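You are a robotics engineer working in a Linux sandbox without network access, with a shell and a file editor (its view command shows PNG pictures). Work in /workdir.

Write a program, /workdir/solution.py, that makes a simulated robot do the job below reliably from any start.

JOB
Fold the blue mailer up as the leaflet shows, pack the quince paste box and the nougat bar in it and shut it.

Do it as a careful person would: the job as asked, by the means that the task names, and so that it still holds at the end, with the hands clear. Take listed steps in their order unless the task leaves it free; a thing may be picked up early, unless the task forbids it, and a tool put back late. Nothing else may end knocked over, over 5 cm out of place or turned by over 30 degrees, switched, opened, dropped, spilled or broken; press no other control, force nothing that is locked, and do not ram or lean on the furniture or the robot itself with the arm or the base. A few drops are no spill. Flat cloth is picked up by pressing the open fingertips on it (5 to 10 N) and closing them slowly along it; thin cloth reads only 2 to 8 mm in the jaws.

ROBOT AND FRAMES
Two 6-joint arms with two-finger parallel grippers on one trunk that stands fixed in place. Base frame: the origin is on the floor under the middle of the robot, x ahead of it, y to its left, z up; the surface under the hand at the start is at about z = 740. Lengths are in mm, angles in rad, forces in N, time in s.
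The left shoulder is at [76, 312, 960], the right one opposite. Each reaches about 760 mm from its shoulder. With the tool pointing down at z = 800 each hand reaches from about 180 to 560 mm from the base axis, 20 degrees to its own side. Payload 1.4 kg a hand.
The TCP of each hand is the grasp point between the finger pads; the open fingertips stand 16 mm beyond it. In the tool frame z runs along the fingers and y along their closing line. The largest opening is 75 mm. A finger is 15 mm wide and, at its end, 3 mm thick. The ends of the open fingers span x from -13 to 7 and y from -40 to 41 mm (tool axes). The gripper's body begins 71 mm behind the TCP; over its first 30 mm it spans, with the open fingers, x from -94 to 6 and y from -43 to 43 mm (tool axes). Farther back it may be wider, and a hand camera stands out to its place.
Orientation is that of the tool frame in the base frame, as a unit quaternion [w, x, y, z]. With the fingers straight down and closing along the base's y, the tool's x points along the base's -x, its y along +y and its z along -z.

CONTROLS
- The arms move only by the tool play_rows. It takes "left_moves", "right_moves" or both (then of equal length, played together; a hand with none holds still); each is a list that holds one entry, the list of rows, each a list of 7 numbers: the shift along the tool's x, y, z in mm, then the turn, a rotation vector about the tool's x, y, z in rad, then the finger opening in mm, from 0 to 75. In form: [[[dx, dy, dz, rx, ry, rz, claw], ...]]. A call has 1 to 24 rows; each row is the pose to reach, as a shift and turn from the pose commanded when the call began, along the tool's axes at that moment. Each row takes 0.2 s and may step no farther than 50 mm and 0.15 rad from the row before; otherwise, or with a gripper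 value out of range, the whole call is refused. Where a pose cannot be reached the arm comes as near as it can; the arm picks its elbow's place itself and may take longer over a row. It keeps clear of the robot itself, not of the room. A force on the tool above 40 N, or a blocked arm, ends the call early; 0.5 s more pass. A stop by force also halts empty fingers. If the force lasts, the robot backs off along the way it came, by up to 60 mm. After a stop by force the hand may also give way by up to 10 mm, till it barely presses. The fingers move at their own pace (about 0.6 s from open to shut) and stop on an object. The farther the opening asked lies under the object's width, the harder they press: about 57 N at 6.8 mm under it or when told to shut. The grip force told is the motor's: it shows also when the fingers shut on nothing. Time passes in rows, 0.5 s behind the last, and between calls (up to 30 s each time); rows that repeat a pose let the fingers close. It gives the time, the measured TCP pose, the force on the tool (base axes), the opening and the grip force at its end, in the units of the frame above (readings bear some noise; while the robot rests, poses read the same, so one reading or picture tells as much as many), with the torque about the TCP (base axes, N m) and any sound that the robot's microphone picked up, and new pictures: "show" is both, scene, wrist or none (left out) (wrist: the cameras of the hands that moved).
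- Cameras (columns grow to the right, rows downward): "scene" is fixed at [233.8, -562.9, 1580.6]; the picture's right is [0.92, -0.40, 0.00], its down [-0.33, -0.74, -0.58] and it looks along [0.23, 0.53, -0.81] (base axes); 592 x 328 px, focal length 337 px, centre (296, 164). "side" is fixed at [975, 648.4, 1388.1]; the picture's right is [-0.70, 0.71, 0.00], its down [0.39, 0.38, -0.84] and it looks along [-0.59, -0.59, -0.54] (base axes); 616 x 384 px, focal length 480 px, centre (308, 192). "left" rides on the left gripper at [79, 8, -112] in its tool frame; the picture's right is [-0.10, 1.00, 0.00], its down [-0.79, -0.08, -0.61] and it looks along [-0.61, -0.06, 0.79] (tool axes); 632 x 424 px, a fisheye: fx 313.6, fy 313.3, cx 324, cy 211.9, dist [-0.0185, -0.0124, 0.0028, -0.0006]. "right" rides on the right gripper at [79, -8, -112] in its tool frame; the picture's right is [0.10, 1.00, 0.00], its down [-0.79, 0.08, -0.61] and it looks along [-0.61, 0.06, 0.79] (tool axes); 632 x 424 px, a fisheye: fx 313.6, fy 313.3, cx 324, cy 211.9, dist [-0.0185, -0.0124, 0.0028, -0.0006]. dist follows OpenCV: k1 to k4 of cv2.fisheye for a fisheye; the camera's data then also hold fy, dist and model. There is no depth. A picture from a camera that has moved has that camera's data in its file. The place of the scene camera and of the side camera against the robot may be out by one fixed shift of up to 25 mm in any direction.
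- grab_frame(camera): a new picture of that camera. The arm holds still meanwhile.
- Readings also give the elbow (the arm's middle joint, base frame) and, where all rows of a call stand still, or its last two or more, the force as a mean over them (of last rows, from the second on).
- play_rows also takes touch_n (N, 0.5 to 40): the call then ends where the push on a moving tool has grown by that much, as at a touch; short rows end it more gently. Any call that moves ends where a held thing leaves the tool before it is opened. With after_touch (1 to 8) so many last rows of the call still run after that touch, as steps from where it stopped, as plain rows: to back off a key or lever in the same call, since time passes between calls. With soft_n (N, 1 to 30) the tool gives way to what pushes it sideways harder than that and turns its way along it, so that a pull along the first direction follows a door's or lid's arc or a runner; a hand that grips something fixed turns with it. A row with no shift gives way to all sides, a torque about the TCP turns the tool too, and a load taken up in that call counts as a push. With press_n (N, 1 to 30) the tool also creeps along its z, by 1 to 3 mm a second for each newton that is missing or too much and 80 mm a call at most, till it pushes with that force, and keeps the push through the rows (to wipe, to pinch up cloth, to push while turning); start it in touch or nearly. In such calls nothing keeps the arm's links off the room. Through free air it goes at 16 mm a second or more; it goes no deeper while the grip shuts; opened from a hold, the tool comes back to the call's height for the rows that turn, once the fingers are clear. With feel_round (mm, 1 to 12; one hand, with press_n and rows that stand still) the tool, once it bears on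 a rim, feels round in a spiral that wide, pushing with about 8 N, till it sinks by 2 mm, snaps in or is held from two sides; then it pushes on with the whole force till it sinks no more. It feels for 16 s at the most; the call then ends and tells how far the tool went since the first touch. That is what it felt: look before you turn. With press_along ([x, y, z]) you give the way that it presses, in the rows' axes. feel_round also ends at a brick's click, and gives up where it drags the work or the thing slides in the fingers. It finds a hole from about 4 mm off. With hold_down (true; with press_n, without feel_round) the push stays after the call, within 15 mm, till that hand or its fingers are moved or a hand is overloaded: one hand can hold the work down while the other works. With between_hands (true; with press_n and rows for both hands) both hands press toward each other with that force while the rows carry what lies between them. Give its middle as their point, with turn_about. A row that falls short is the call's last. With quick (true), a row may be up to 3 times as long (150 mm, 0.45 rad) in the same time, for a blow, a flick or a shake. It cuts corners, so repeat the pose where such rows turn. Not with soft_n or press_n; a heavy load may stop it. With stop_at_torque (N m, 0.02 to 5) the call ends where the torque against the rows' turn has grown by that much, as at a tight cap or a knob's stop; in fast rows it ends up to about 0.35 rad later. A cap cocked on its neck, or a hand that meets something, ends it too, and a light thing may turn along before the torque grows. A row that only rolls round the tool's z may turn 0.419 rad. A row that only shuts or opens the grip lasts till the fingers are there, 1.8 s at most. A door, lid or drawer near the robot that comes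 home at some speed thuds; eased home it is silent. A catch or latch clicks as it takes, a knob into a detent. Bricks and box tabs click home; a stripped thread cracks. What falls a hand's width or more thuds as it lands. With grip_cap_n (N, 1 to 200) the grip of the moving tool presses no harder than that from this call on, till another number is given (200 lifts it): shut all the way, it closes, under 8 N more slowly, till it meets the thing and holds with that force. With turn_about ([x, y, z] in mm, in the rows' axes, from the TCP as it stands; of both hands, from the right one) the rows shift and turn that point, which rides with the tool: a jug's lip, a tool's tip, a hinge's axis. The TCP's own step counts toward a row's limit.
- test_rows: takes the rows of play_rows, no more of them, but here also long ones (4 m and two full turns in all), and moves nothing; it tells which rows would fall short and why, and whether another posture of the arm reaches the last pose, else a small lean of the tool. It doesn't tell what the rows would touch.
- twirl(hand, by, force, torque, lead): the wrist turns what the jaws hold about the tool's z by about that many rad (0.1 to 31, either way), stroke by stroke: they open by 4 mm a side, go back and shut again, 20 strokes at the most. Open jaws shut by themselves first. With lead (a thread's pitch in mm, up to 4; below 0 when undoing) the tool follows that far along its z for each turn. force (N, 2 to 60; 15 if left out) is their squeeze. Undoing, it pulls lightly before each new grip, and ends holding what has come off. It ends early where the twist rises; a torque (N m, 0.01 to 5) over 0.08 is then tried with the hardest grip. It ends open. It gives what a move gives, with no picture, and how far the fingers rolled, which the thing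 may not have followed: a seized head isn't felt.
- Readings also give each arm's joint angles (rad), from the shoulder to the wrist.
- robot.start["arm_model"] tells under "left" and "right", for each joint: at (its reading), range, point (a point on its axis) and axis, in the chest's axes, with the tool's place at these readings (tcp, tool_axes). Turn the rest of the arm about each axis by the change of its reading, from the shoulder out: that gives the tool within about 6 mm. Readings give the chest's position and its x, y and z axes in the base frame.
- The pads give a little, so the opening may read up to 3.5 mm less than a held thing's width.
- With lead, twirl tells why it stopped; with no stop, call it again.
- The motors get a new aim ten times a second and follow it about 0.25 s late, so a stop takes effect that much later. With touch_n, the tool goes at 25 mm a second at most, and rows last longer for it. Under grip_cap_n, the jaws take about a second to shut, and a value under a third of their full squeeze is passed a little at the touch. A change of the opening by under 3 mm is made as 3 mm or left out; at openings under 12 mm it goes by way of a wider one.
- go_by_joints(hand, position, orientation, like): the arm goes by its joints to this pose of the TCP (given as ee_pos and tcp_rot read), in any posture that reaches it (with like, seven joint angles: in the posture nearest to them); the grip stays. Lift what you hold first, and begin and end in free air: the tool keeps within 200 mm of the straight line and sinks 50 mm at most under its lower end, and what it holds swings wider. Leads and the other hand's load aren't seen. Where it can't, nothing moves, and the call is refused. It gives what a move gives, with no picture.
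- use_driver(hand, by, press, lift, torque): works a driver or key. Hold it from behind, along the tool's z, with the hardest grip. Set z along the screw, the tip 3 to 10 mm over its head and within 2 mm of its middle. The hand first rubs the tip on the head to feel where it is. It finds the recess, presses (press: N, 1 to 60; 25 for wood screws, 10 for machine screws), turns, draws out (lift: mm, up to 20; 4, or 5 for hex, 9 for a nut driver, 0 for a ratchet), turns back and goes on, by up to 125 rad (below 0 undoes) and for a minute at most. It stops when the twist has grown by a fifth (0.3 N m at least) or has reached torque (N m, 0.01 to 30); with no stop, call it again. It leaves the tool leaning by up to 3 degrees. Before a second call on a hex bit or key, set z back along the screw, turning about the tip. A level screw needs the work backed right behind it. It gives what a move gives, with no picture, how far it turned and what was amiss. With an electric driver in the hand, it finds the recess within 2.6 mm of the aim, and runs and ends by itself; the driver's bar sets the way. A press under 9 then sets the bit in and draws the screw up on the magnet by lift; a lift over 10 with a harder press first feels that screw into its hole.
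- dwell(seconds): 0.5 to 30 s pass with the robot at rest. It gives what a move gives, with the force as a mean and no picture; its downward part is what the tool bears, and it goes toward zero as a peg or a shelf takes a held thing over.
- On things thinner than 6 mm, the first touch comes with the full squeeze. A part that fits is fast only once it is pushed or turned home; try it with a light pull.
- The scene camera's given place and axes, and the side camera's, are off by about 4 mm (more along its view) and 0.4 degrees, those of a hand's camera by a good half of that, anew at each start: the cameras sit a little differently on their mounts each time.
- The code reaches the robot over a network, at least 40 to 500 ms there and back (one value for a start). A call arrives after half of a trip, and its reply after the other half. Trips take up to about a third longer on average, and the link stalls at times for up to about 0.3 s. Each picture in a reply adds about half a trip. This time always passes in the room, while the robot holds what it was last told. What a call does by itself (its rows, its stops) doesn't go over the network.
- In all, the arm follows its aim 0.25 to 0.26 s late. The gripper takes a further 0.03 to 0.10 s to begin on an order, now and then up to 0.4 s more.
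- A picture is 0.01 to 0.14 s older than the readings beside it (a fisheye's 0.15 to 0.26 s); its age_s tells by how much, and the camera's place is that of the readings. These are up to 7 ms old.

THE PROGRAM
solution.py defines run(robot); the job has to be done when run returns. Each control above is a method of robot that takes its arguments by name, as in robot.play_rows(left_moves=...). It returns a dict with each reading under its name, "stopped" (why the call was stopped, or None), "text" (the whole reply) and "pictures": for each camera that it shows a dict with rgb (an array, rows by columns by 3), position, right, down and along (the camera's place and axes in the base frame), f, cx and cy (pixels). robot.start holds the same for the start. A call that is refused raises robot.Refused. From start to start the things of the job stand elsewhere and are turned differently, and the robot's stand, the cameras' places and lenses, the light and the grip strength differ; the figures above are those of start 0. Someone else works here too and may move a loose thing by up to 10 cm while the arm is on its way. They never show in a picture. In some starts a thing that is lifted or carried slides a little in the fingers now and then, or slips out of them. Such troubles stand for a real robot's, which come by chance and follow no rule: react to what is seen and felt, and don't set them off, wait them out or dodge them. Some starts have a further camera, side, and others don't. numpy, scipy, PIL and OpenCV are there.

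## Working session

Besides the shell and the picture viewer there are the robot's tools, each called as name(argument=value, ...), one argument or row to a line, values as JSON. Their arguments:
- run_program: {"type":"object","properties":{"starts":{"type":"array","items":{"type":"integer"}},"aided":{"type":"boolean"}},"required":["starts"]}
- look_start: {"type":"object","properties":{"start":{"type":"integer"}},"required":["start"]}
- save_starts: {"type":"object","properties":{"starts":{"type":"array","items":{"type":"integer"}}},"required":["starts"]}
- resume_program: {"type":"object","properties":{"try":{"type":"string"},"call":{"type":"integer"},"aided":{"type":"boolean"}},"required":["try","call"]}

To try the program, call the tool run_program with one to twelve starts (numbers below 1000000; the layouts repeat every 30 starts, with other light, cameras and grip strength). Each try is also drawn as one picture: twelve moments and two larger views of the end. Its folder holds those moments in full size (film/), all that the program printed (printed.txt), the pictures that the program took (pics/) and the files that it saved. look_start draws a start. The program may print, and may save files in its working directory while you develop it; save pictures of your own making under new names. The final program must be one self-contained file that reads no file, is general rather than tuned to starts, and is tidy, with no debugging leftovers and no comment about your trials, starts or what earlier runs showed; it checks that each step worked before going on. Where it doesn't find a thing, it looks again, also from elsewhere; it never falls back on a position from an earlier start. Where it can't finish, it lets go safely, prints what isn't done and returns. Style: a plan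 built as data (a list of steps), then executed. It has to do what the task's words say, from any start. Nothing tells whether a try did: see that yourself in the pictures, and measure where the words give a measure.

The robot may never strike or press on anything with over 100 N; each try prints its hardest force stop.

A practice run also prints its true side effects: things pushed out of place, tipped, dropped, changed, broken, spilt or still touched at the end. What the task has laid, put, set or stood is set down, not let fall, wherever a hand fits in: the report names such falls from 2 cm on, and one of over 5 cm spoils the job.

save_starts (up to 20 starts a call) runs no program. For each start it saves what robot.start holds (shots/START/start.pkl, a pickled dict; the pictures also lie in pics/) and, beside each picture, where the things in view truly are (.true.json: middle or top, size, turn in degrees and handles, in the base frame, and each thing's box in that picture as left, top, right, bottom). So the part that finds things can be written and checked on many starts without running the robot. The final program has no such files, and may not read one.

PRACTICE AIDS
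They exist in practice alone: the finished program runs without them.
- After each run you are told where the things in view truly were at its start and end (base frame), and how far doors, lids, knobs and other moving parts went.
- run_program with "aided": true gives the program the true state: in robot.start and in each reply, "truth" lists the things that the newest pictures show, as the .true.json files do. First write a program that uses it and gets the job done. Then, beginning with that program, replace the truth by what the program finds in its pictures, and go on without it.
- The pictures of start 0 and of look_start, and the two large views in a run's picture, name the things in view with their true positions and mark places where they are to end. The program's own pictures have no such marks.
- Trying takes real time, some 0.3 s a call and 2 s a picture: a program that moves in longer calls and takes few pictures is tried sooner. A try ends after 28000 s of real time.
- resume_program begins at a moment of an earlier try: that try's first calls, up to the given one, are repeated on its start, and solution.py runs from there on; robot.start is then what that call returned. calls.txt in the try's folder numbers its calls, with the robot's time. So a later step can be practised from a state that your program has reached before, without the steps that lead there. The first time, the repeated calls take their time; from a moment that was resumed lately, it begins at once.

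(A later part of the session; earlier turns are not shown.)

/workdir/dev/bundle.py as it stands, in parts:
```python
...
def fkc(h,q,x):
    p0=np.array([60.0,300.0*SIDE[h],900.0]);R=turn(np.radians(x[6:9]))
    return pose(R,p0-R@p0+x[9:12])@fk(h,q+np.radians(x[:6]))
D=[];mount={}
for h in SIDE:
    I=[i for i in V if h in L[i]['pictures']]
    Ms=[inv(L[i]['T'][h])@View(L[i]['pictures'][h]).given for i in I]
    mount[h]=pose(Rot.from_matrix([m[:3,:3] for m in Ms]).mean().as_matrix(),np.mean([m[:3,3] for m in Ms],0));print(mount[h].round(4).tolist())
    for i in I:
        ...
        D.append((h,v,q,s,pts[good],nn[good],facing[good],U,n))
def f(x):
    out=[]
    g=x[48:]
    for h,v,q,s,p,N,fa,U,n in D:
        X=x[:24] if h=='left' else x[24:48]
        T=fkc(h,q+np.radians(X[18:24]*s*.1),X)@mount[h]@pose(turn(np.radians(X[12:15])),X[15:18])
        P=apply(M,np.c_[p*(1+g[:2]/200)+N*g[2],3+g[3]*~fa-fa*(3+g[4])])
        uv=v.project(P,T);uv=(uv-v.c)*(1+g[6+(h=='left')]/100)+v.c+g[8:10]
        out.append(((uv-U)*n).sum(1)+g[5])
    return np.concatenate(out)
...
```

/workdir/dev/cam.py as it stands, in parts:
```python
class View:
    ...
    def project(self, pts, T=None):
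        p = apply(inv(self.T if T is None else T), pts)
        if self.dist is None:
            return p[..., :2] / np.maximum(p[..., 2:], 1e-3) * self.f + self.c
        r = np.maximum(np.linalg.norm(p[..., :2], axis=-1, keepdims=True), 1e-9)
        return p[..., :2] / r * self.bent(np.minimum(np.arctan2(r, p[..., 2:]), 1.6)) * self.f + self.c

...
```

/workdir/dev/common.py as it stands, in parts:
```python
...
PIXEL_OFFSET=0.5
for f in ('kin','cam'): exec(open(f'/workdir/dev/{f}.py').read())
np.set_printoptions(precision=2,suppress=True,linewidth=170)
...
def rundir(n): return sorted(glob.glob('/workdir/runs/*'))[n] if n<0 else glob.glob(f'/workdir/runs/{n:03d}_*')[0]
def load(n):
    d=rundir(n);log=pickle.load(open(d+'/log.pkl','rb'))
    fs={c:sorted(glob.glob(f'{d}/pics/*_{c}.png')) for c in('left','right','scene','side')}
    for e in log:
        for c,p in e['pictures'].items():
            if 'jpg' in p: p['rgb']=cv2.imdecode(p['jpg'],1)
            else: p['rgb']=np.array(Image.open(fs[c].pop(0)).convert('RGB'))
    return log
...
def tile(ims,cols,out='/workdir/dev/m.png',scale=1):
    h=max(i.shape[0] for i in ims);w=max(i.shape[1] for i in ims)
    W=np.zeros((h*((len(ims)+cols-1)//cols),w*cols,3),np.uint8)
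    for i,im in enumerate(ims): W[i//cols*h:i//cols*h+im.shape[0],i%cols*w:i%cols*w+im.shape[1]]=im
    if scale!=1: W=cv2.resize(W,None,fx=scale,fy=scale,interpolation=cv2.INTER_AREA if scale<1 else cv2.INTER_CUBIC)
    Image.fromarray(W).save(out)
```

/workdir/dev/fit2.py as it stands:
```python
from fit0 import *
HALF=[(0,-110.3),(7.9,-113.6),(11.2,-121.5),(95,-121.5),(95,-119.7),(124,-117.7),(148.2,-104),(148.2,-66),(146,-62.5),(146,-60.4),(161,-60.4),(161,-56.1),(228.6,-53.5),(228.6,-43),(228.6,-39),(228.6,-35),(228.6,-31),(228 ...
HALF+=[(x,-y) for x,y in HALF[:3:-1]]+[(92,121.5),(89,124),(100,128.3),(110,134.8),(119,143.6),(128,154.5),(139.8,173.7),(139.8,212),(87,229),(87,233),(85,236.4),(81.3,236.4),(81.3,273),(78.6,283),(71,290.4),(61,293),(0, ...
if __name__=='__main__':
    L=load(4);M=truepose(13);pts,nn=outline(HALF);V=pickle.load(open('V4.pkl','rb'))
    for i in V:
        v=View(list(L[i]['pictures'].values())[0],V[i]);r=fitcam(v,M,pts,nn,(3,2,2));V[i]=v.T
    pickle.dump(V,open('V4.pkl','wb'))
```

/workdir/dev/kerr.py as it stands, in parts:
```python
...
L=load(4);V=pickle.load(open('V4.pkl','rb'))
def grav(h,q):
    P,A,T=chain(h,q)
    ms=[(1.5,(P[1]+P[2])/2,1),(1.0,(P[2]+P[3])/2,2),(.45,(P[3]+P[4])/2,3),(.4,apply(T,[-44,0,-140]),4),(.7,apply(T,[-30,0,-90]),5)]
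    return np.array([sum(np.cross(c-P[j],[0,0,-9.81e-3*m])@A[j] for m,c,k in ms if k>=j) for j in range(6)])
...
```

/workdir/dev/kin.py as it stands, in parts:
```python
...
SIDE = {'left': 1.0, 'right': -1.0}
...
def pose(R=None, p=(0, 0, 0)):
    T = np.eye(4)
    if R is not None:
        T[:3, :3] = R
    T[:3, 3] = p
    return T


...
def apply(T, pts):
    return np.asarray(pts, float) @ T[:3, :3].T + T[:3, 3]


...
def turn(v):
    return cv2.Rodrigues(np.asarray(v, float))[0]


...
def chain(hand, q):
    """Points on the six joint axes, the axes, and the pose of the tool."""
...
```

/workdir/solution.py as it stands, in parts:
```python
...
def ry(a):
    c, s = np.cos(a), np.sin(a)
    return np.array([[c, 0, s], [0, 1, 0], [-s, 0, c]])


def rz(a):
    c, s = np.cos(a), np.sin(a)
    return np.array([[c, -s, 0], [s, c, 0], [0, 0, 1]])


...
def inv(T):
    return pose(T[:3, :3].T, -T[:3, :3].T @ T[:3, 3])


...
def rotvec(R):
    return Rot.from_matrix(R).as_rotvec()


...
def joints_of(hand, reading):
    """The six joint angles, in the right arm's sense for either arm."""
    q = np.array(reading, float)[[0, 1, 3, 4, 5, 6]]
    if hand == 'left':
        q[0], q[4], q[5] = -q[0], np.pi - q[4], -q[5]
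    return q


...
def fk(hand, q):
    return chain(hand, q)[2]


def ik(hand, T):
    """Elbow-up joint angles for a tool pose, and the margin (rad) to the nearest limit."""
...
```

```bash
cd /workdir/dev; cat > bundle2.py <<'E'
exec(open('bundle.py').read().split('def f(x)')[0].replace(';print(mount[h].round(4).tolist())',''))
exec('def grav'+open('kerr.py').read().split('for h in SIDE')[0].split('def grav')[1])
G=[grav(d[0],d[2]) for d in D];CH=[chain(d[0],d[2]) for d in D]
spec=dict(off=[3]*6,base=[1]*3+[8]*3,mnt=[.3]*3+[2]*3,back=[1]*6,grav=[.3]*3+[1]*3,link=[2]*3,gain=[1]*6)
gl=dict(scale=[2,2],edge=[1,1,1,1],f=[1,1],c=[1]*4,k=[1,1,1])
def solve(use):
    names=[(h,k) for h in SIDE for k in spec if k in use]+[('g',k) for k in gl if k in use]
    S={**spec,**gl};p=np.concatenate([S[k] for _,k in names])
    def un(x):
        d={(h,k):np.zeros(len(S[k])) for h in('left','right','g') for k in S};j=0
        for nk in names: n=len(S[nk[1]]);d[nk]=x[j:j+n];j+=n
        return d
    def f(x):
        d=un(x);out=[]
        for (h,v,q,s,p,N,fa,U,n),g,ch in zip(D,G,CH):
            T=fkc(h,q+np.radians(d[h,'back']*s*.1+d[h,'grav']*g+d[h,'gain']*(q-[0,.6,1.6,.7,1.57,0])),np.r_[d[h,'off'],d[h,'base']])@mount[h]@pose(turn(np.radians(d[h,'mnt'][:3])),d[h,'mnt'][3:])
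            dl=np.diff(ch[0][1:5],axis=0);T[:3,3]+=d[h,'link']@(dl/np.linalg.norm(dl,axis=1)[:,None])
            e=d['g','edge']
            P=apply(M,np.c_[p*(1+d['g','scale']/200)+N*e[0],3+e[1]*~fa-fa*(3+e[2])])
            uv=v.project(P,T)-v.c;r2=(uv**2).sum(1,keepdims=True)/313**2;k=d['g','k'];j=int(h=='left')
            uv=uv*(1+(d['g','f'][j]+k[0]*r2+k[1]*r2**2+np.array([0,k[2]]))/100)+v.c+d['g','c'][2*j:2*j+2]
            out.append(((uv-U)*n).sum(1)+e[3])
        return np.concatenate(out)
    o=least_squares(lambda x:np.r_[f(x),x/p],np.zeros(len(p)),loss='soft_l1',f_scale=.5,x_scale=p,max_nfev=12);r=f(o.x);d=un(o.x)
    print(use,np.median(abs(r)).round(3),r.std().round(3),round(o.cost))
    print('   ',' '.join(f'{a[0]}.{k}={d[a,k].round(2).tolist()}' for a,k in names if k in use[3:] or len(use)>8))
b=['off','base','mnt']
for u in (['back'],['back','grav'],['back','link'],['back','gain'],['back','f','c','k'],['back','scale','edge'],['back','grav','link','gain','f','c','k','scale','edge']): solve(b+u)
E
python3 bundle2.py
```

```text
['off', 'base', 'mnt', 'back'] 0.38 0.71 629
    l.back=[-1.42, -0.51, -0.27, -0.25, -0.81, -0.58] r.back=[-1.28, -0.08, -0.24, -0.33, -0.96, -0.1]
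['off', 'base', 'mnt', 'back', 'grav'] 0.334 0.593 488
    l.back=[-1.38, -0.65, -0.27, -0.07, -0.71, -0.68] l.grav=[0.0, 0.05, 0.04, 0.38, 0.89, 0.19] r.back=[-1.13, -0.16, 0.11, -0.31, -0.81, -0.23] r.grav=[0.0, 0.1, 0.02, 0.42, 0.83, 0.41]
['off', 'base', 'mnt', 'back', 'link'] 0.33 0.638 532
    l.back=[-1.41, -0.62, -0.27, -0.17, -0.87, -0.57] l.link=[-1.53, -2.11, -2.42] r.back=[-1.13, -0.06, 0.12, -0.76, -0.83, -0.35] r.link=[-2.65, -4.71, -3.87]
['off', 'base', 'mnt', 'back', 'gain'] 0.33 0.584 472
    l.back=[-1.39, -0.58, -0.21, -0.14, -0.67, -0.49] l.gain=[-0.19, -0.15, -0.57, -0.71, -0.41, -0.01] r.back=[-1.14, -0.1, 0.15, -0.09, -0.93, -0.3] r.gain=[-0.29, -0.1, -0.59, -0.68, -0.24, 0.02]
['off', 'base', 'mnt', 'back', 'f', 'c', 'k'] 0.372 0.723 633
    l.back=[-1.41, -0.54, -0.27, -0.18, -0.77, -0.49] r.back=[-1.22, -0.01, -0.12, -0.29, -1.03, 0.04] g.f=[-0.08, -0.34] g.c=[0.25, 0.22, -0.27, -0.82] g.k=[-0.22, 0.13, -0.09]
['off', 'base', 'mnt', 'back', 'scale', 'edge'] 0.337 0.595 484
    l.back=[-1.42, -0.67, -0.35, -0.44, -0.6, -0.64] r.back=[-1.18, -0.09, -0.03, -0.36, -0.66, -0.16] g.scale=[2.55, 1.31] g.edge=[0.64, -0.19, -0.14, -0.47]
['off', 'base', 'mnt', 'back', 'grav', 'link', 'gain', 'f', 'c', 'k', 'scale', 'edge'] 0.282 0.508 378
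    l.off=[0.18, -0.65, -0.03, -1.33, 0.38, -1.1] l.base=[0.2, -1.26, 0.02, -3.37, 0.15, -1.36] l.mnt=[0.14, 0.18, 0.13, -0.19, -0.92, 0.21] l.back=[-1.44, -0.7, -0.25, -0.15, -0.62, -0.68] l.grav=[0.0, 0.14, 0.1, -0.21, 0.94, -0.25] l.link=[-0.14, -0.3, 0.08] l.gain=[-0.01, -0.59, 0.01, -0.55, 0.16, -0.0] r.off=[-0.08, 0.2, -0.53, -3.22, -0.71, -4.5] r.base=[-0.33, -0.75, -0.01, -12.55, 1.39, 0.83] r.mnt=[0.19, 0.14, -0.07, 2.35, 1.03, -1.33] r.back=[-1.14, -0.16, 0.1, -0.37, -0.76, -0.36] r.grav=[0.0, 0.04, 0.09, 0.27, 0.41, 0.7] r.link=[-1.11, -0.5, -1.47] r.gain=[-0.16, 0.27, 0.29, 0.2, -0.1, 0.03] g.scale=[1.49, 0.42] g.edge=[0.28, -0.52, -0.53, 0.02] g.f=[-0.31, -0.21] g.c=[-0.16, 0.15, 0.19, 0.23] g.k=[0.03, -0.03, 0.02]
```

```bash
cd /workdir/dev; cat > arm.py <<'E'


MOUNT = {'left': pose(Rot.from_matrix([[-0.0975, -0.7873, -0.6088], [0.9952, -0.0771, -0.0597], [0, -0.6117, 0.7911]]).as_matrix(), [79, 7.5, -112]),
         'right': pose(Rot.from_matrix([[0.0975, -0.7873, -0.6088], [0.9952, 0.0771, 0.0597], [0, -0.6117, 0.7911]]).as_matrix(), [79, -7.5, -112])}
FRICTION = np.radians([0.3, 1.25, 0.75, 0.7, 0.6, 0.6])
BACKLASH = np.radians([0.125, 0.04, 0.01, 0.02, 0.075, 0.045])
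FLEX = np.radians([0.0, 0.075, 0.05, 0.4, 0.85, 0.4])


def gravity_torque(points, axes, T):
    centres = np.array([(points[1] + points[2]) / 2, (points[2] + points[3]) / 2, (points[3] + points[4]) / 2,
                        *apply(T, [[-44, 0, -140], [-30, 0, -90]])])
    weights = 9.81e-3 * np.array([1.5, 1.0, 0.45, 0.4, 0.7])
    torque = np.zeros(6)
    for j in range(1, 6):
        lever = weights[j - 1:] @ (centres[j - 1:] - points[j])
        torque[j] = lever[0] * axes[j, 1] - lever[1] * axes[j, 0]
    return torque


def sag(hand, q, drive):
    """What the joints truly have beyond their readings, from weight and from play."""
    return FLEX * gravity_torque(*chain(hand, q)) - BACKLASH * drive


def true_pose(hand, q, error):
    """The tool's pose under the arm's errors: joint zeros (6), tilt (3) and shift (3) of its foot."""
    foot = np.array([60.0, 300.0 * SIDE[hand], 900.0])
    R = turn(error[6:9])
    return pose(R, foot - R @ foot + error[9:12]) @ fk(hand, q + error[:6])
E
sed -i "s/for f in ('kin','cam')/for f in ('kin','cam','arm')/" common.py
cat > bundle3.py <<'E'
exec(open('bundle.py').read().split('def f(x)')[0].replace(';print(mount[h].round(4).tolist())',''))
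CAL={}
for h in SIDE:
    DD=[(d,d[2]+sag(h,d[2],d[3])) for d in D if d[0]==h]
    def f(x):
        return np.concatenate([((v.project(apply(M,np.c_[p,3-3*fa]),true_pose(h,qq,x)@mount[h]@pose(turn(x[12:15]),x[15:18]))-U)*n).sum(1) for (_,v,q,s,p,N,fa,U,n),qq in DD])
    p=np.r_[np.radians([2]*6+[1]*3),[8]*3,np.radians([.25]*3),[2]*3]
    o=least_squares(lambda x:np.r_[f(x),3*x/p],np.zeros(18),loss='soft_l1',f_scale=.5,x_scale=p);print(np.median(abs(f(o.x))),o.x/p)
    CAL[h]=(o.x,mount[h]@pose(turn(o.x[12:15]),o.x[15:18]))
pickle.dump(CAL,open('cal13.pkl','wb'))
E
python3 bundle3.py
cat > mot1.py <<'E'

import pickle, time, base64
np.set_printoptions(precision=1, suppress=True, linewidth=170)
DOWN = np.diag([-1.0, 1, -1])
rad = np.radians

def aim(yaw=0, pitch=0, roll=0):
    """fingers lean by pitch so that they point toward heading yaw; roll about the fingers"""
    return rz(rad(yaw)) @ ry(-rad(pitch)) @ DOWN @ rz(rad(roll))

def at(R, p, tip=(0, 0, 16)):
    return pose(R, np.asarray(p, float) - R @ np.asarray(tip, float))

def between(A, B, s):
    return pose(A[:3, :3] @ turn(s * rotvec(A[:3, :3].T @ B[:3, :3])), A[:3, 3] + s * (B[:3, 3] - A[:3, 3]))

SHORT={'front wall':'F','back wall':'B','lid':'L','tuck flap':'T'}
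for _s in('left','right'):
    SHORT.update({_s+' front ear':_s[0]+'fe',_s+' back ear':_s[0]+'be',_s+' outer wall':_s[0]+'O',_s+' wall top':_s[0]+'T',_s+' inner wall':_s[0]+'I',_s+' lid wing':_s[0]+'W'})
OUT=[]
def say(*a): OUT.append(' '.join(str(x) for x in a))

class Bot:
    def __init__(s, robot, state):
        s.r = robot; s.log = []; s.cmd = {}; s.open = {}; s.T = {}; s.q = {}; s.lead={}; s.goal={}; s.Tr={}; s.F={}; s.ang={}; s.bias={}
        s.cal=state['cal']; s.mem=state.get('mem',{})
        if 'cmd' in state:
            for k in('cmd','open','lead','goal','bias'): setattr(s,k,dict(state[k]))
        s.take(robot.start)
    def take(s, r):
        if 'left_ee_pos' in r:
            s.last = r
            for h in SIDE:
                s.Tr[h] = pose(Rot.from_quat(r[h + '_tcp_rot'], scalar_first=True).as_matrix(), r[h + '_ee_pos'])
                s.q[h] = (ik(h,s.Tr[h])[0]+joints_of(h, r[h + '_joint angles']))/2
                new=h not in s.cmd
                if new: s.cmd[h] = s.Tr[h].copy(); s.open[h] = r[h + '_opening']; s.lead[h]=np.zeros(6); s.bias[h]=np.zeros(6)
                dr=np.clip((ik(h,s.cmd[h])[0]-s.q[h])/FRICTION*2,-1,1)
                s.T[h]=true_pose(h,s.q[h]+sag(h,s.q[h],dr),s.cal[h][0])
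                if new: s.goal[h]=s.T[h]
                s.F[h]=np.array(r.get(h+'_mean force',r[h+'_contact_force']))
        for t in r.get('truth',[]):
            if t['name']=='blue mailer': s.m=t
            if 'now' in t: s.ang[SHORT[t['name'][12:]]]=t['now']
        e = {k: v for k, v in r.items() if k != 'pictures'}
        e['pictures'] = {c: {k: v for k, v in p.items() if k != 'rgb'} for c, p in r.get('pictures', {}).items()}
        for k in('cmd','open','lead','goal','T','q','cal','bias','ang','mem'): e[k]=dict(getattr(s,k))
        s.log.append(e)
        if r.get('stopped'): say('STOP', len(s.log) - 1, r['stopped'][:90])
        for k in r:
            if 'sound' in k or 'heard' in k: say('SOUND',len(s.log)-1,r[k])
        return r
    def joints(s,h,T):
        N=T
        for i in range(3):
            q,mg=ik(h,N); N=N@inv(true_pose(h,q+sag(h,q,0),s.cal[h][0]))@T
        return ik(h,N)
    def jump(s, h, T):
        C=fk(h,s.joints(h,T)[0])
        r = s.r.go_by_joints(hand=h, position=C[:3, 3].tolist(), orientation=Rot.from_matrix(C[:3, :3]).as_quat(scalar_first=True).tolist())
        s.cmd[h] = C; s.goal[h]=T; s.lead[h]=np.zeros(6); s.bias[h]=np.zeros(6); return s.take(r)
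    def play(s, paths, **kw):
        n = max(len(p) for p in paths.values())
        show = kw.pop('show', None)
        for i in range(0, n, 24):
            args = dict(kw); hist={}
            for h, p in paths.items():
                rows = []; q0=s.joints(h,s.goal[h])[0]; hist[h]=[(s.cmd[h],s.goal[h])]
                for j in range(i, min(n, i + 24)):
                    T, o = p[min(j, len(p) - 1)]
                    q,mg=s.joints(h,T)
                    if mg<0 and j==len(p)-1: say('LIMIT',h,np.degrees(q))
                    s.lead[h]=np.clip(s.lead[h]+(q-q0)/rad(.15),-1,1); q0=q
                    C=fk(h,q+s.lead[h]*(FRICTION+BACKLASH)+s.bias[h]); hist[h].append((C,T))
                    D = inv(s.cmd[h]) @ C
                    rows.append([*map(float, D[:3, 3]), *map(float, rotvec(D[:3, :3])), float(o)])
                args[h + '_moves'] = [rows]; s.cmd[h] = C; s.open[h] = o; s.goal[h]=T
            if show and i + 24 >= n: args['show'] = show
            r = s.r.play_rows(**args)
            if r['stopped']:
                import re
                k=re.search(r'row (\d+)',r['stopped'])
                for h in paths:
                    if k:
                        (A,a),(B,b)=hist[h][int(k[1])-1:int(k[1])+1]; d=B[:3,3]-A[:3,3]
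                        u=(np.array(r[h+'_ee_pos'])-A[:3,3])@d/max(d@d,1e-6)
                        say('  u',round(u,2)); u=np.clip(u,0,1)
                        s.cmd[h]=between(A,B,u); s.goal[h]=between(a,b,u)
            s.take(r)
            if r['stopped']: break
        return r
    def line(s, h, T, o=None, step=25, A=None):
        A = s.goal[h] if A is None else A; o = s.open[h] if o is None else o
        n = int(max(1, np.ceil(np.linalg.norm(T[:3, 3] - A[:3, 3]) / step), np.ceil(np.linalg.norm(rotvec(A[:3, :3].T @ T[:3, :3])) / min(.09,step/80))))
        return [(between(A, T, (i + 1) / n), o) for i in range(n)]
    def via(s,h,Ts,o=None,step=25):
        A=s.goal[h];p=[]
        for T in Ts:
            if isinstance(T,tuple): T,o=T
            p+=s.line(h,T,o,step,A);A=T
        return p
    def move(s, h, T, o=None, step=25, hold=0, **kw):
        p = s.via(h, T if isinstance(T,list) else [T], o, step)
        return s.play({h: p + p[-1:] * hold}, **kw)
    def settle(s,h,n=2,tol=.7):
        for i in range(n):
            if np.linalg.norm(s.err(h))<tol: break
            dq=s.joints(h,s.goal[h])[0]-s.joints(h,s.T[h])[0]
            flip=(dq*s.lead[h]<0)&(abs(dq)>rad(.1))
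            s.lead[h]=np.where(flip,np.sign(dq),s.lead[h]); s.bias[h]=np.where(flip,-s.bias[h]-dq,s.bias[h]+dq)
            s.move(h,s.goal[h])
    def err(s,h): return apply(s.T[h],[0,0,16])-apply(s.goal[h],[0,0,16])
    def grab(s, *cs):
        for c in cs: r=s.take(s.r.grab_frame(camera=c))
        return r
    def rep(s,tag='',hs=(),M=None):
        M=pose(None,[0,0,740]) if M is None else M
        say(len(s.log)-1,tag,*[f"{h[0]}{apply(inv(M)@s.T[h],[0,0,16])} e{s.err(h)@M[:3,:3]} F{s.F[h]@M[:3,:3]} o{s.last[h+'_opening']:.0f}" for h in hs],'|',*[int(x) for x in s.m['centre']],int(s.m['yaw']),s.m['tilt'],*[f'{k}{v:.0f}' for k,v in s.ang.items() if abs(v)>.5])
    def save(s):
        pickle.dump(s.log, open('log.pkl', 'wb')); open('out.txt','w').write('\n'.join(OUT)+'\n')

def run(robot):
    b=Bot(robot,pickle.loads(base64.b64decode(STATE)))
    try: exp(b)
    except Exception:
        import traceback; say(traceback.format_exc())
    finally: b.save()
E
cat > mk.py <<'E'
import sys,base64
from common import *
if len(sys.argv)>2:
    e=pickle.load(open(rundir(int(sys.argv[2]))+'/log.pkl','rb'))[int(sys.argv[3])]
    st={k:e[k] for k in('cmd','open','lead','goal','cal','bias','mem')}
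else: st={'cal':pickle.load(open('cal13.pkl','rb'))}
src='PIXEL_OFFSET=0.5\n'+''.join(open(f+'.py').read() for f in('kin','cam','arm','mot1'))+f'\nSTATE={base64.b64encode(pickle.dumps(st))!r}\n'+open(sys.argv[1]).read()
open('../solution.py','w').write(src)
E
cat > e2.py <<'E'
def exp(b):
    # finger shape seen by the other hand
    b.jump('left',at(aim(-60,25,0),[400,150,900]))
    b.jump('right',at(aim(0,0,0),[400,-60,800]))
    for R,o in [(aim(0,0,0),75),(aim(0,0,-90),75),(aim(0,0,-90),0),(aim(0,0,-45),40),(aim(0,0,60),40)]:
        b.move('right',at(R,[400,-20,800]),o,hold=2);b.rep('',['right']);b.settle('right');b.rep('',['right']);b.grab('left')
    b.grab('scene','side')
    b.jump('left',at(aim(0,0,0),[330,300,900]))
    # stiffness and tip shape on the table
    for name,R in [('0',aim(0,0,0)),('p30',aim(0,30,0)),('p-25',aim(0,-25,0)),('s30',aim(0,30,90)),('s55',aim(0,55,90))]:
        P=np.array([350 if name in('0','p-25') else 600,-400,740.])
        b.move('right',[at(b.goal['right'][:3,:3],apply(b.goal['right'],[0,0,16])+[0,0,40]),at(R,P+[0,0,50]),at(R,P+[0,0,12])],0)
        for z in(6,3,0,-3,-6,-10,-15):
            b.move('right',at(R,P+[0,0,z]),hold=2);b.rep(name+f' {z}',['right'])
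    b.move('right',at(R,P+[0,0,50]))
E
python3 mk.py e2.py
```

```text
0.38604131877206094 [ 0.09 -0.15  0.39 -0.83  0.16 -0.53  0.14 -1.45  0.04 -0.3  -0.21 -0.2   0.55  0.67  0.25 -0.16 -0.76  0.36]
0.3465077470570716 [-0.07 -0.21  0.23 -1.71 -0.37 -2.26 -0.2  -1.18 -0.03 -1.41  0.3  -0.01  0.98  0.53  0.04  1.18  0.52 -0.61]
```

run_program(
  starts=[13],
  aided=true,
)

```text
start 13: the program ran to its end; ended at 54 s after 42 calls; force stops 0; side effects: none; picture: runs/005_start13/film.png
truly, at the start (base frame, mm): blue mailer middle [440.0, -37.0, 741.0], turned -93.0 degrees; quince paste box middle [431.0, 290.0, 749.0], turned 40.0 degrees; blue mailer inside top [444.0, -37.0, 743.0], turned -93.0 degrees; nougat bar middle [467.0, -312.0, 748.0], turned 39.0 degrees; blue mailer left front ear middle [357.0, 89.0, 741.0], turned to -0.0 degrees (shut 90.0, open 0.0); blue mailer left wall top middle [449.0, 128.0, 741.0], turned to 0.0 degrees (shut 90.0, open 0.0); blue mailer left outer wall middle [447.0, 93.0, 741.0], turned to -0.0 degrees (shut 90.0, open 0.0); blue mailer left inner wall middle [451.0, 162.0, 741.0], turned to 0.0 degrees (shut 90.0, open 0.0); blue mailer front wall middle [350.0, -32.0, 741.0], turned to 0.0 degrees (shut 90.0, open 0.0); blue mailer left back ear middle [535.0, 79.0, 741.0], turned to 0.0 degrees (shut 90.0, open 0.0); blue mailer right front ear middle [344.0, -153.0, 741.0], turned to -0.0 degrees (shut 90.0, open 0.0); blue mailer back wall middle [530.0, -42.0, 741.0], turned to -0.0 degrees (shut 90.0, open 0.0); blue mailer right outer wall middle [433.0, -167.0, 741.0], turned to -0.0 degrees (shut 90.0, open 0.0); blue mailer left lid wing middle [626.0, 63.0, 741.0], turned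 to 0.0 degrees (shut 90.0, open 0.0); blue mailer right inner wall middle [429.0, -236.0, 741.0], turned to 0.0 degrees (shut 90.0, open 0.0); blue mailer right wall top middle [431.0, -201.0, 741.0], turned to 0.0 degrees (shut 90.0, open 0.0)
truly, at the end (base frame, mm): blue mailer middle [440.0, -37.0, 741.0], turned -93.0 degrees; quince paste box middle [431.0, 290.0, 749.0], turned 40.0 degrees; blue mailer inside top [444.0, -37.0, 743.0], turned -93.0 degrees; nougat bar middle [467.0, -312.0, 748.0], turned 39.0 degrees; blue mailer right inner wall middle [429.0, -236.0, 741.0], turned to 0.0 degrees (shut 90.0, open 0.0); blue mailer right lid wing middle [613.0, -157.0, 741.0], turned to 0.0 degrees (shut 90.0, open 0.0); blue mailer right back ear middle [522.0, -163.0, 741.0], turned to 0.0 degrees (shut 90.0, open 0.0); blue mailer left inner wall middle [451.0, 162.0, 741.0], turned to 0.0 degrees (shut 90.0, open 0.0); blue mailer left wall top middle [449.0, 128.0, 741.0], turned to 0.0 degrees (shut 90.0, open 0.0); blue mailer left front ear middle [357.0, 89.0, 741.0], turned to -0.0 degrees (shut 90.0, open 0.0); blue mailer right outer wall middle [433.0, -167.0, 741.0], turned to -0.0 degrees (shut 90.0, open 0.0); blue mailer left outer wall middle [447.0, 93.0, 741.0], turned to -0.0 degrees (shut 90.0, open 0.0); blue mailer left back ear middle [535.0, 79.0, 741.0], turned to 0.0 degrees (shut 90.0, open 0.0); blue mailer right front ear middle [344.0, -153.0, 741.0], turned to -0.0 degrees (shut 90.0, open 0.0); blue mailer lid middle [619.0, -47.0, 741.0], turned to -0.0 degrees (shut 90.0, open 0.0); blue mailer back wall middle [530.0, -42.0, 741.0], turned to -0.0 degrees (shut 90.0, open 0.0)
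truly, parts that move: blue mailer left front ear turns from 90 (shut) to 0 (open) degrees: -0 at the start, -0 to -0 on the way, -0 at the end; blue mailer left wall top turns from 90 (shut) to 0 (open) degrees: 0 at the start, 0 to 0 on the way, 0 at the end; blue mailer left outer wall turns from 90 (shut) to 0 (open) degrees: -0 at the start, -0 to -0 on the way, -0 at the end; blue mailer left inner wall turns from 90 (shut) to 0 (open) degrees: 0 at the start, 0 to 0 on the way, 0 at the end; blue mailer front wall turns from 90 (shut) to 0 (open) degrees: 0 at the start, 0 to 0 on the way, 0 at the end; blue mailer left back ear turns from 90 (shut) to 0 (open) degrees: 0 at the start, 0 to 0 on the way, 0 at the end; blue mailer right front ear turns from 90 (shut) to 0 (open) degrees: -0 at the start, -0 to -0 on the way, -0 at the end; blue mailer back wall turns from 90 (shut) to 0 (open) degrees: -0 at the start, -0 to -0 on the way, -0 at the end
```

```bash
cd /workdir/dev; cat > show.py <<'E'
# show.py run cols scale [cam[:from-to]]... [crop=l,t,r,b]  -> prints out.txt with -p
from common import *
a=[x for x in sys.argv[1:] if x!='-p'];n=int(a[0])
if '-p' in sys.argv: print(open(rundir(n)+'/out.txt').read())
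if len(a)>1:
    L=load(n);ims=[];crop=None
    for sp in a[3:]:
        if sp.startswith('crop='): crop=list(map(int,sp[5:].split(','))) if sp[5:] else None;continue
        c,_,r=sp.partition(':');idx=[]
        for part in (r or f'1-{len(L)}').split(','):
            lo,_,hi=part.partition('-');idx+=range(int(lo),min(len(L),int(hi or lo)+1))
        for i in idx:
            if c in L[i]['pictures']:
                im=L[i]['pictures'][c]['rgb']
                if c in SIDE: im=im[::-1,::-1]
                if crop: im=im[crop[1]:crop[3],crop[0]:crop[2]]
                im=cv2.resize(im,None,fx=float(a[2]),fy=float(a[2]),interpolation=cv2.INTER_CUBIC if float(a[2])>1 else cv2.INTER_AREA)
                im=((im/255.)**.7*255).astype(np.uint8)
                cv2.putText(im,f'{i}{c[:2]}',(2,14),0,.5,(255,0,0),2);ims.append(im)
    tile(ims,int(a[1]))
E
python3 show.py -1 3 1.3 crop=130,100,530,424 left -p | cut -d'|' -f1
```

```text
3  r[397.  -18.5  60.7] e[-3.   1.5  0.7] F[-2.3 -1.7  0. ] o75 
5  r[400.4 -18.9  59.1] e[ 0.4  1.1 -0.9] F[ 1.9  2.2 -0.4] o75 
7  r[399.1 -21.4  55.4] e[-0.9 -1.4 -4.6] F[ 2.4  1.9 -0.2] o75 
9  r[399.8 -20.1  61. ] e[-0.2 -0.1  1. ] F[ 0.3  0.1 -0.8] o75 
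11  r[400.3 -18.3  62.8] e[0.3 1.7 2.8] F[ 0.8  0.5 -0.6] o0 
13  r[396.8 -21.1  56.2] e[-3.2 -1.1 -3.8] F[ 0.9  0.8 -1.4] o0 
15  r[396.6 -20.1  61.8] e[-3.4 -0.1  1.8] F[-2.2 -1.9 -0. ] o40 
17  r[399.3 -21.1  58.5] e[-0.7 -1.1 -1.5] F[0.3 0.2 1.3] o40 
19  r[400.8 -21.8  56.8] e[ 0.8 -1.8 -3.2] F[ 2.   1.5 -0.3] o40 
21  r[400.3 -20.5  60.7] e[ 0.3 -0.5  0.7] F[-0.8 -0.9 -0.7] o40 
27 0 6 r[ 343.4 -402.2    2.5] e[-6.6 -2.2 -3.5] F[-0.2 -0.1  0.9] o0 
28 0 3 r[ 343.9 -402.3    0.8] e[-6.1 -2.3 -2.2] F[-0.2 -0.1  2.5] o0 
29 0 0 r[ 344.1 -402.3    0.7] e[-5.9 -2.3  0.7] F[-0.3 -0.2  3.6] o0 
30 0 -3 r[ 344.1 -402.3    0.7] e[-5.9 -2.3  3.7] F[0.1 0.2 6.3] o0 
31 0 -6 r[ 344.1 -402.3    0.7] e[-5.9 -2.3  6.7] F[-0.2  0.6  8.5] o0 
32 0 -10 r[ 344.3 -401.9    0.7] e[-5.7 -1.9 10.7] F[-0.1  0.7 11.9] o0 
33 0 -15 r[ 344.3 -401.8    0.6] e[-5.7 -1.8 15.6] F[-0.5  1.1 15.8] o0 
35 p30 6 r[ 597.8 -400.1    3.5] e[-2.2 -0.1 -2.5] F[-0.5 -0.6  2.5] o0 
36 p30 3 r[ 598.1 -400.2    3.7] e[-1.9 -0.2  0.7] F[-1.4 -0.3  2.9] o0 
37 p30 0 r[ 597.9 -400.1    3.4] e[-2.1 -0.1  3.4] F[-1.4 -0.6  6.1] o0 
38 p30 -3 r[ 597.9 -400.1    3.4] e[-2.1 -0.1  6.4] F[-2.4 -1.2  6.5] o0 
39 p30 -6 r[ 597.9 -400.1    3.3] e[-2.1 -0.1  9.3] F[-2.9 -0.8  7.3] o0 
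40 p30 -10 r[ 597.9 -400.1    3.3] e[-2.1 -0.1 13.3] F[-3.5 -0.6  7.9] o0 
41 p30 -15 r[ 598.1 -400.1    3.1] e[-1.9 -0.1 18.1] F[-4.8 -0.4 11.1] o0 
Traceback (most recent call last):
  File "solution.py", line 297, in run
    try: exp(b)
         ~~~^^^
  File "solution.py", line 314, in exp
    b.move('right',[at(b.goal['right'][:3,:3],apply(b.goal['right'],[0,0,16])+[0,0,40]),at(R,P+[0,0,50]),at(R,P+[0,0,12])],0)
    ~~~~~~^^^^^^^^^^^^^^^^^^^^^^^^^^^^^^^^^^^^^^^^^^^^^^^^^^^^^^^^^^^^^^^^^^^^^^^^^^^^^^^^^^^^^^^^^^^^^^^^^^^^^^^^^^^^^^^^^^^
  File "solution.py", line 277, in move
    return s.play({h: p + p[-1:] * hold}, **kw)
           ~~~~~~^^^^^^^^^^^^^^^^^^^^^^^^^^^^^^
  File "solution.py", line 252, in play
    r = s.r.play_rows(**args)
Refused: row 1 steps farther than a row can; nothing moved
```

View /workdir/dev/m.png

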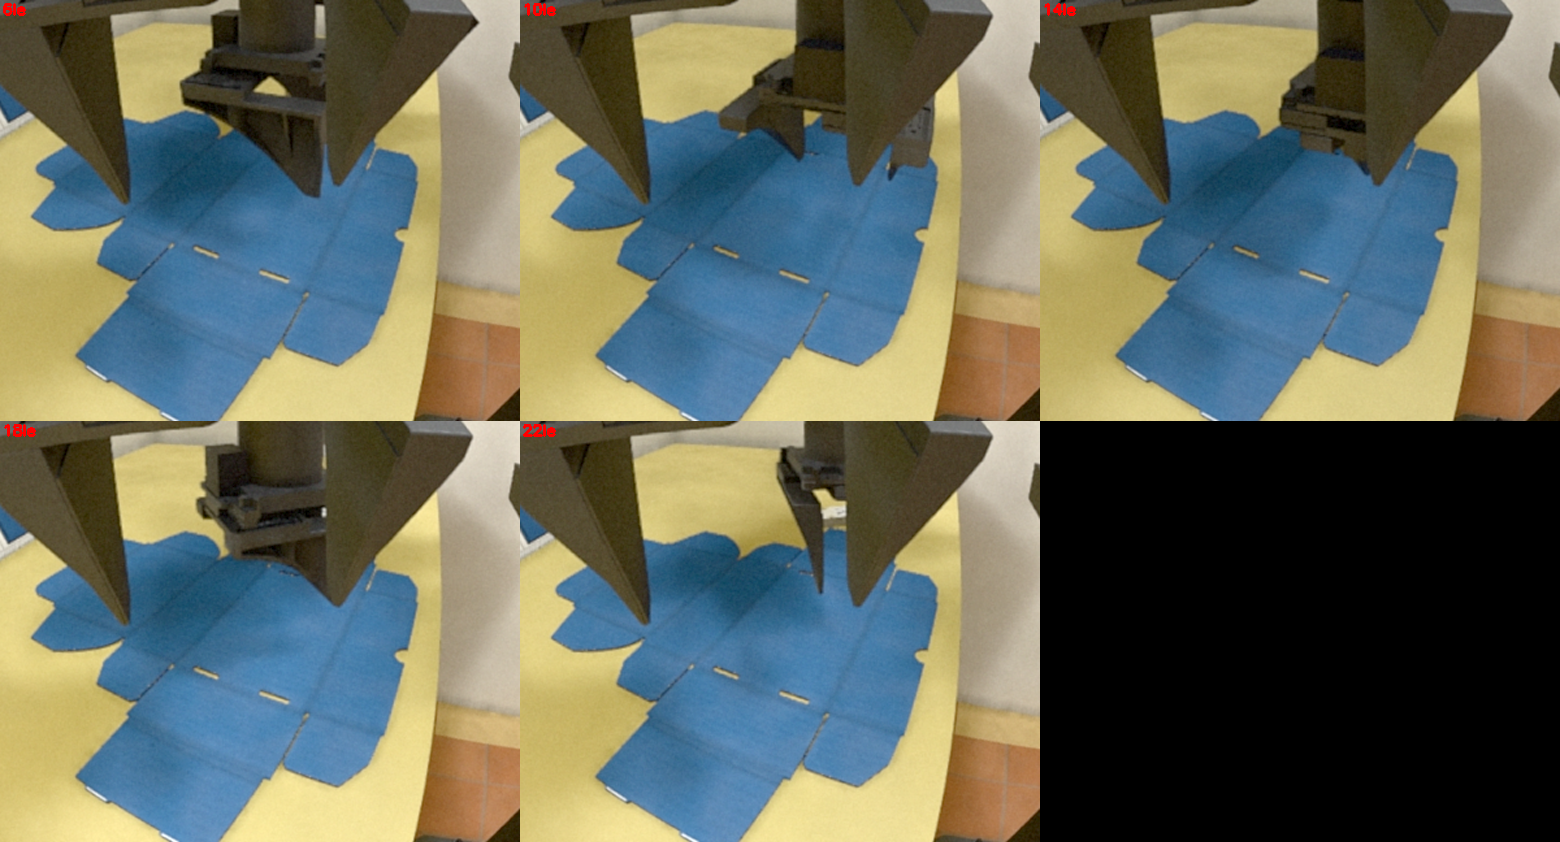

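```bash
cd /workdir/dev; cat > e3.py <<'E'
def exp(b):
    b.jump('left',at(aim(0,0,0),[350,200,850]))
    b.jump('right',at(aim(30,20,0),[430,-100,800]))
    q0={h:ik(h,b.cmd[h])[0] for h in SIDE}
    def go(d,n=1):
        args={}
        for h in SIDE:
            C=fk(h,q0[h]+rad(d)*np.array([1,1,-1,1,1,1]));D=inv(b.cmd[h])@C;b.cmd[h]=C
            args[h+'_moves']=[[[*map(float,D[:3,3]*(i+1)/n),*map(float,rotvec(D[:3,:3])*(i+1)/n),75.] for i in range(n)]]
        b.take(b.r.play_rows(**args))
        say(f'{d:5.2f}',*[np.array2string(np.degrees(b.q[h]-q0[h])*[1,1,-1,1,1,1],precision=2,floatmode='fixed',sign=' ') for h in SIDE])
    for d in(0,0,.5,1,1.5,2,2.2,2.4,2.6,2.8,3,3,3,2.5,2,1.5,1,.5,0,-.2,-.4,-.6,-.8,-1): go(d)
    go(5,3);go(5);go(0,10);go(0);go(5,10);go(5,10);go(0,2);go(0,10)
    # finger shape
    b.jump('left',at(aim(-70,5,0),[400,110,930]))
    for R,o in [(aim(0,0,0),75),(aim(0,0,-90),60),(aim(0,0,-90),0),(aim(0,0,-45),40)]:
        b.move('right',at(R,[430,-20,800]),o,hold=2,step=20);b.grab('left','scene','side')
E
sed -i 's|min(.09,step/80)|min(.07,step/80)|' mot1.py; python3 mk.py e3.py
```

```text
(no output)
```

run_program(
  starts=[13],
  aided=true,
)

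```text
start 13: the program ran to its end; ended at 50 s after 52 calls; force stops 0; side effects: none; picture: runs/006_start13/film.png
truly, at the start (base frame, mm): blue mailer middle [440.0, -37.0, 741.0], turned -93.0 degrees; quince paste box middle [431.0, 290.0, 749.0], turned 40.0 degrees; blue mailer inside top [444.0, -37.0, 743.0], turned -93.0 degrees; nougat bar middle [467.0, -312.0, 748.0], turned 39.0 degrees; blue mailer left front ear middle [357.0, 89.0, 741.0], turned to -0.0 degrees (shut 90.0, open 0.0); blue mailer left wall top middle [449.0, 128.0, 741.0], turned to 0.0 degrees (shut 90.0, open 0.0); blue mailer left outer wall middle [447.0, 93.0, 741.0], turned to -0.0 degrees (shut 90.0, open 0.0); blue mailer left inner wall middle [451.0, 162.0, 741.0], turned to 0.0 degrees (shut 90.0, open 0.0); blue mailer front wall middle [350.0, -32.0, 741.0], turned to 0.0 degrees (shut 90.0, open 0.0); blue mailer left back ear middle [535.0, 79.0, 741.0], turned to 0.0 degrees (shut 90.0, open 0.0); blue mailer right front ear middle [344.0, -153.0, 741.0], turned to -0.0 degrees (shut 90.0, open 0.0); blue mailer back wall middle [530.0, -42.0, 741.0], turned to -0.0 degrees (shut 90.0, open 0.0); blue mailer right outer wall middle [433.0, -167.0, 741.0], turned to -0.0 degrees (shut 90.0, open 0.0); blue mailer left lid wing middle [626.0, 63.0, 741.0], turned to 0.0 degrees (shut 90.0, open 0.0); blue mailer right inner wall middle [429.0, -236.0, 741.0], turned to 0.0 degrees (shut 90.0, open 0.0); blue mailer right wall top middle [431.0, -201.0, 741.0], turned to 0.0 degrees (shut 90.0, open 0.0)
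truly, at the end (base frame, mm): blue mailer middle [440.0, -37.0, 741.0], turned -93.0 degrees; quince paste box middle [431.0, 290.0, 749.0], turned 40.0 degrees; blue mailer inside top [444.0, -37.0, 743.0], turned -93.0 degrees; nougat bar middle [467.0, -312.0, 748.0], turned 39.0 degrees; blue mailer front wall middle [350.0, -32.0, 741.0], turned to 0.0 degrees (shut 90.0, open 0.0); blue mailer left outer wall middle [447.0, 93.0, 741.0], turned to -0.0 degrees (shut 90.0, open 0.0); blue mailer back wall middle [530.0, -42.0, 741.0], turned to -0.0 degrees (shut 90.0, open 0.0); blue mailer left front ear middle [357.0, 89.0, 741.0], turned to -0.0 degrees (shut 90.0, open 0.0); blue mailer right outer wall middle [433.0, -167.0, 741.0], turned to -0.0 degrees (shut 90.0, open 0.0); blue mailer right front ear middle [344.0, -153.0, 741.0], turned to -0.0 degrees (shut 90.0, open 0.0); blue mailer left wall top middle [449.0, 128.0, 741.0], turned to 0.0 degrees (shut 90.0, open 0.0); blue mailer left back ear middle [535.0, 79.0, 741.0], turned to 0.0 degrees (shut 90.0, open 0.0); blue mailer right back ear middle [522.0, -163.0, 741.0], turned to 0.0 degrees (shut 90.0, open 0.0); blue mailer right wall top middle [431.0, -201.0, 741.0], turned to 0.0 degrees (shut 90.0, open 0.0); blue mailer left inner wall middle [451.0, 162.0, 741.0], turned to 0.0 degrees (shut 90.0, open 0.0); blue mailer lid middle [619.0, -47.0, 741.0], turned to -0.0 degrees (shut 90.0, open 0.0)
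truly, parts that move: blue mailer left front ear turns from 90 (shut) to 0 (open) degrees: -0 at the start, -0 to -0 on the way, -0 at the end; blue mailer left wall top turns from 90 (shut) to 0 (open) degrees: 0 at the start, 0 to 0 on the way, 0 at the end; blue mailer left outer wall turns from 90 (shut) to 0 (open) degrees: -0 at the start, -0 to -0 on the way, -0 at the end; blue mailer left inner wall turns from 90 (shut) to 0 (open) degrees: 0 at the start, 0 to 0 on the way, 0 at the end; blue mailer front wall turns from 90 (shut) to 0 (open) degrees: 0 at the start, 0 to 0 on the way, 0 at the end; blue mailer left back ear turns from 90 (shut) to 0 (open) degrees: 0 at the start, 0 to 0 on the way, 0 at the end; blue mailer right front ear turns from 90 (shut) to 0 (open) degrees: -0 at the start, -0 to -0 on the way, -0 at the end; blue mailer back wall turns from 90 (shut) to 0 (open) degrees: -0 at the start, -0 to -0 on the way, -0 at the end
```

```bash
cd /workdir/dev; python3 show.py -1 4 0.7 left scene side -p | cut -d'|' -f1
```

```text
 0.00 [ 0.23 -0.21  0.18  0.72 -0.07 -0.26] [ 0.44 -0.69  0.75  1.01 -0.34 -0.66]
 0.00 [ 0.23 -0.21  0.18  0.72 -0.07 -0.26] [ 0.44 -0.69  0.75  1.01 -0.34 -0.66]
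 0.50 [ 0.38 -0.19  0.20  0.71 -0.07 -0.19] [ 0.52 -0.66  0.73  0.90 -0.17 -0.04]
 1.00 [ 0.61 -0.14  0.24  0.81  0.26  0.33] [ 0.79 -0.04  0.68  0.92  0.22  0.21]
 1.50 [ 1.31  0.62  0.64  1.06  0.84  0.95] [ 1.21  0.16  0.68  0.92  1.05  0.96]
 2.00 [ 1.52  1.09  1.14  1.44  1.26  1.51] [ 1.61  0.98  1.39  1.64  1.43  1.47]
 2.20 [ 1.63  1.04  1.09  1.42  1.48  1.48] [ 1.64  0.99  1.40  1.77  1.48  1.66]
 2.40 [ 1.93  1.23  1.41  1.82  1.71  1.62] [ 1.70  0.99  1.35  1.72  1.51  1.66]
 2.60 [ 1.94  1.46  1.56  1.94  1.74  1.63] [ 2.32  1.42  1.62  1.90  2.14  2.22]
 2.80 [ 2.42  1.56  1.77  2.12  2.05  2.03] [ 2.39  1.40  1.57  1.84  2.32  2.37]
 3.00 [ 2.71  1.97  2.14  2.38  2.36  2.41] [ 2.60  1.92  2.29  2.39  2.39  2.35]
 3.00 [ 2.69  1.98  2.15  2.38  2.39  2.39] [ 2.63  1.93  2.30  2.63  2.49  2.36]
 3.00 [ 2.69  1.98  2.15  2.38  2.39  2.39] [ 2.63  1.93  2.30  2.63  2.49  2.36]
 2.50 [ 2.43  2.02  2.14  2.33  2.37  2.42] [ 2.53  1.92  2.28  2.54  2.43  2.45]
 2.00 [ 2.22  2.00  2.13  2.27  2.25  2.35] [ 2.23  1.94  2.34  2.61  2.22  2.36]
 1.50 [ 1.75  1.90  2.08  2.17  1.99  2.11] [ 1.87  1.94  2.17  2.42  1.98  2.01]
 1.00 [ 1.23  1.87  1.63  1.61  1.64  1.74] [ 1.43  1.89  1.82  2.09  1.73  1.66]
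 0.50 [ 1.03  1.84  1.45  1.38  1.37  1.14] [ 0.92  1.88  1.11  1.40  1.22  1.05]
 0.00 [ 0.48  1.57  0.85  0.81  0.72  0.69] [ 0.52  1.62  0.96  1.03  0.84  0.54]
-0.20 [ 0.16  1.34  0.68  0.51  0.36  0.37] [ 0.11  1.30  0.68  0.85  0.20  0.48]
-0.40 [-0.08  1.27  0.56  0.49  0.36  0.13] [ 0.08  1.31  0.69  0.78  0.18  0.22]
-0.60 [-0.38  1.13  0.41  0.20  0.04 -0.03] [-0.18  0.84  0.07  0.33 -0.14 -0.08]
-0.80 [-0.46  0.79  0.06 -0.01 -0.24 -0.43] [-0.28  0.77 -0.13  0.03 -0.24 -0.24]
-1.00 [-0.74  0.40 -0.12 -0.10 -0.54 -0.61] [-0.48  0.81  0.01  0.08 -0.27 -0.44]
 5.00 [ 4.81  3.76  3.79  3.81  4.04  4.06] [ 4.92  4.02  3.95  3.74  4.06  4.04]
 5.00 [ 4.84  3.78  3.84  4.21  4.50  4.48] [ 4.91  4.02  4.05  4.27  4.47  4.58]
 0.00 [ 0.42  1.59  1.00  0.93  0.72  0.66] [ 0.43  1.62  0.91  1.05  0.71  0.60]
 0.00 [ 0.35  1.55  0.85  0.77  0.65  0.45] [ 0.31  1.60  0.88  0.95  0.24  0.54]
 5.00 [ 4.63  3.71  3.79  4.05  4.23  4.39] [ 4.63  3.89  4.06  4.07  4.20  4.30]
 5.00 [ 4.66  3.71  3.84  4.19  4.48  4.70] [ 4.65  4.03  4.35  4.51  4.33  4.38]
 0.00 [ 0.43  1.05  0.61  1.10  1.22  1.14] [ 0.12  1.58  0.75  1.39  1.11  0.97]
 0.00 [ 0.38  0.99  0.56  0.67  0.61  0.61] [ 0.11  1.38  0.65  0.59  0.43  0.47]
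```

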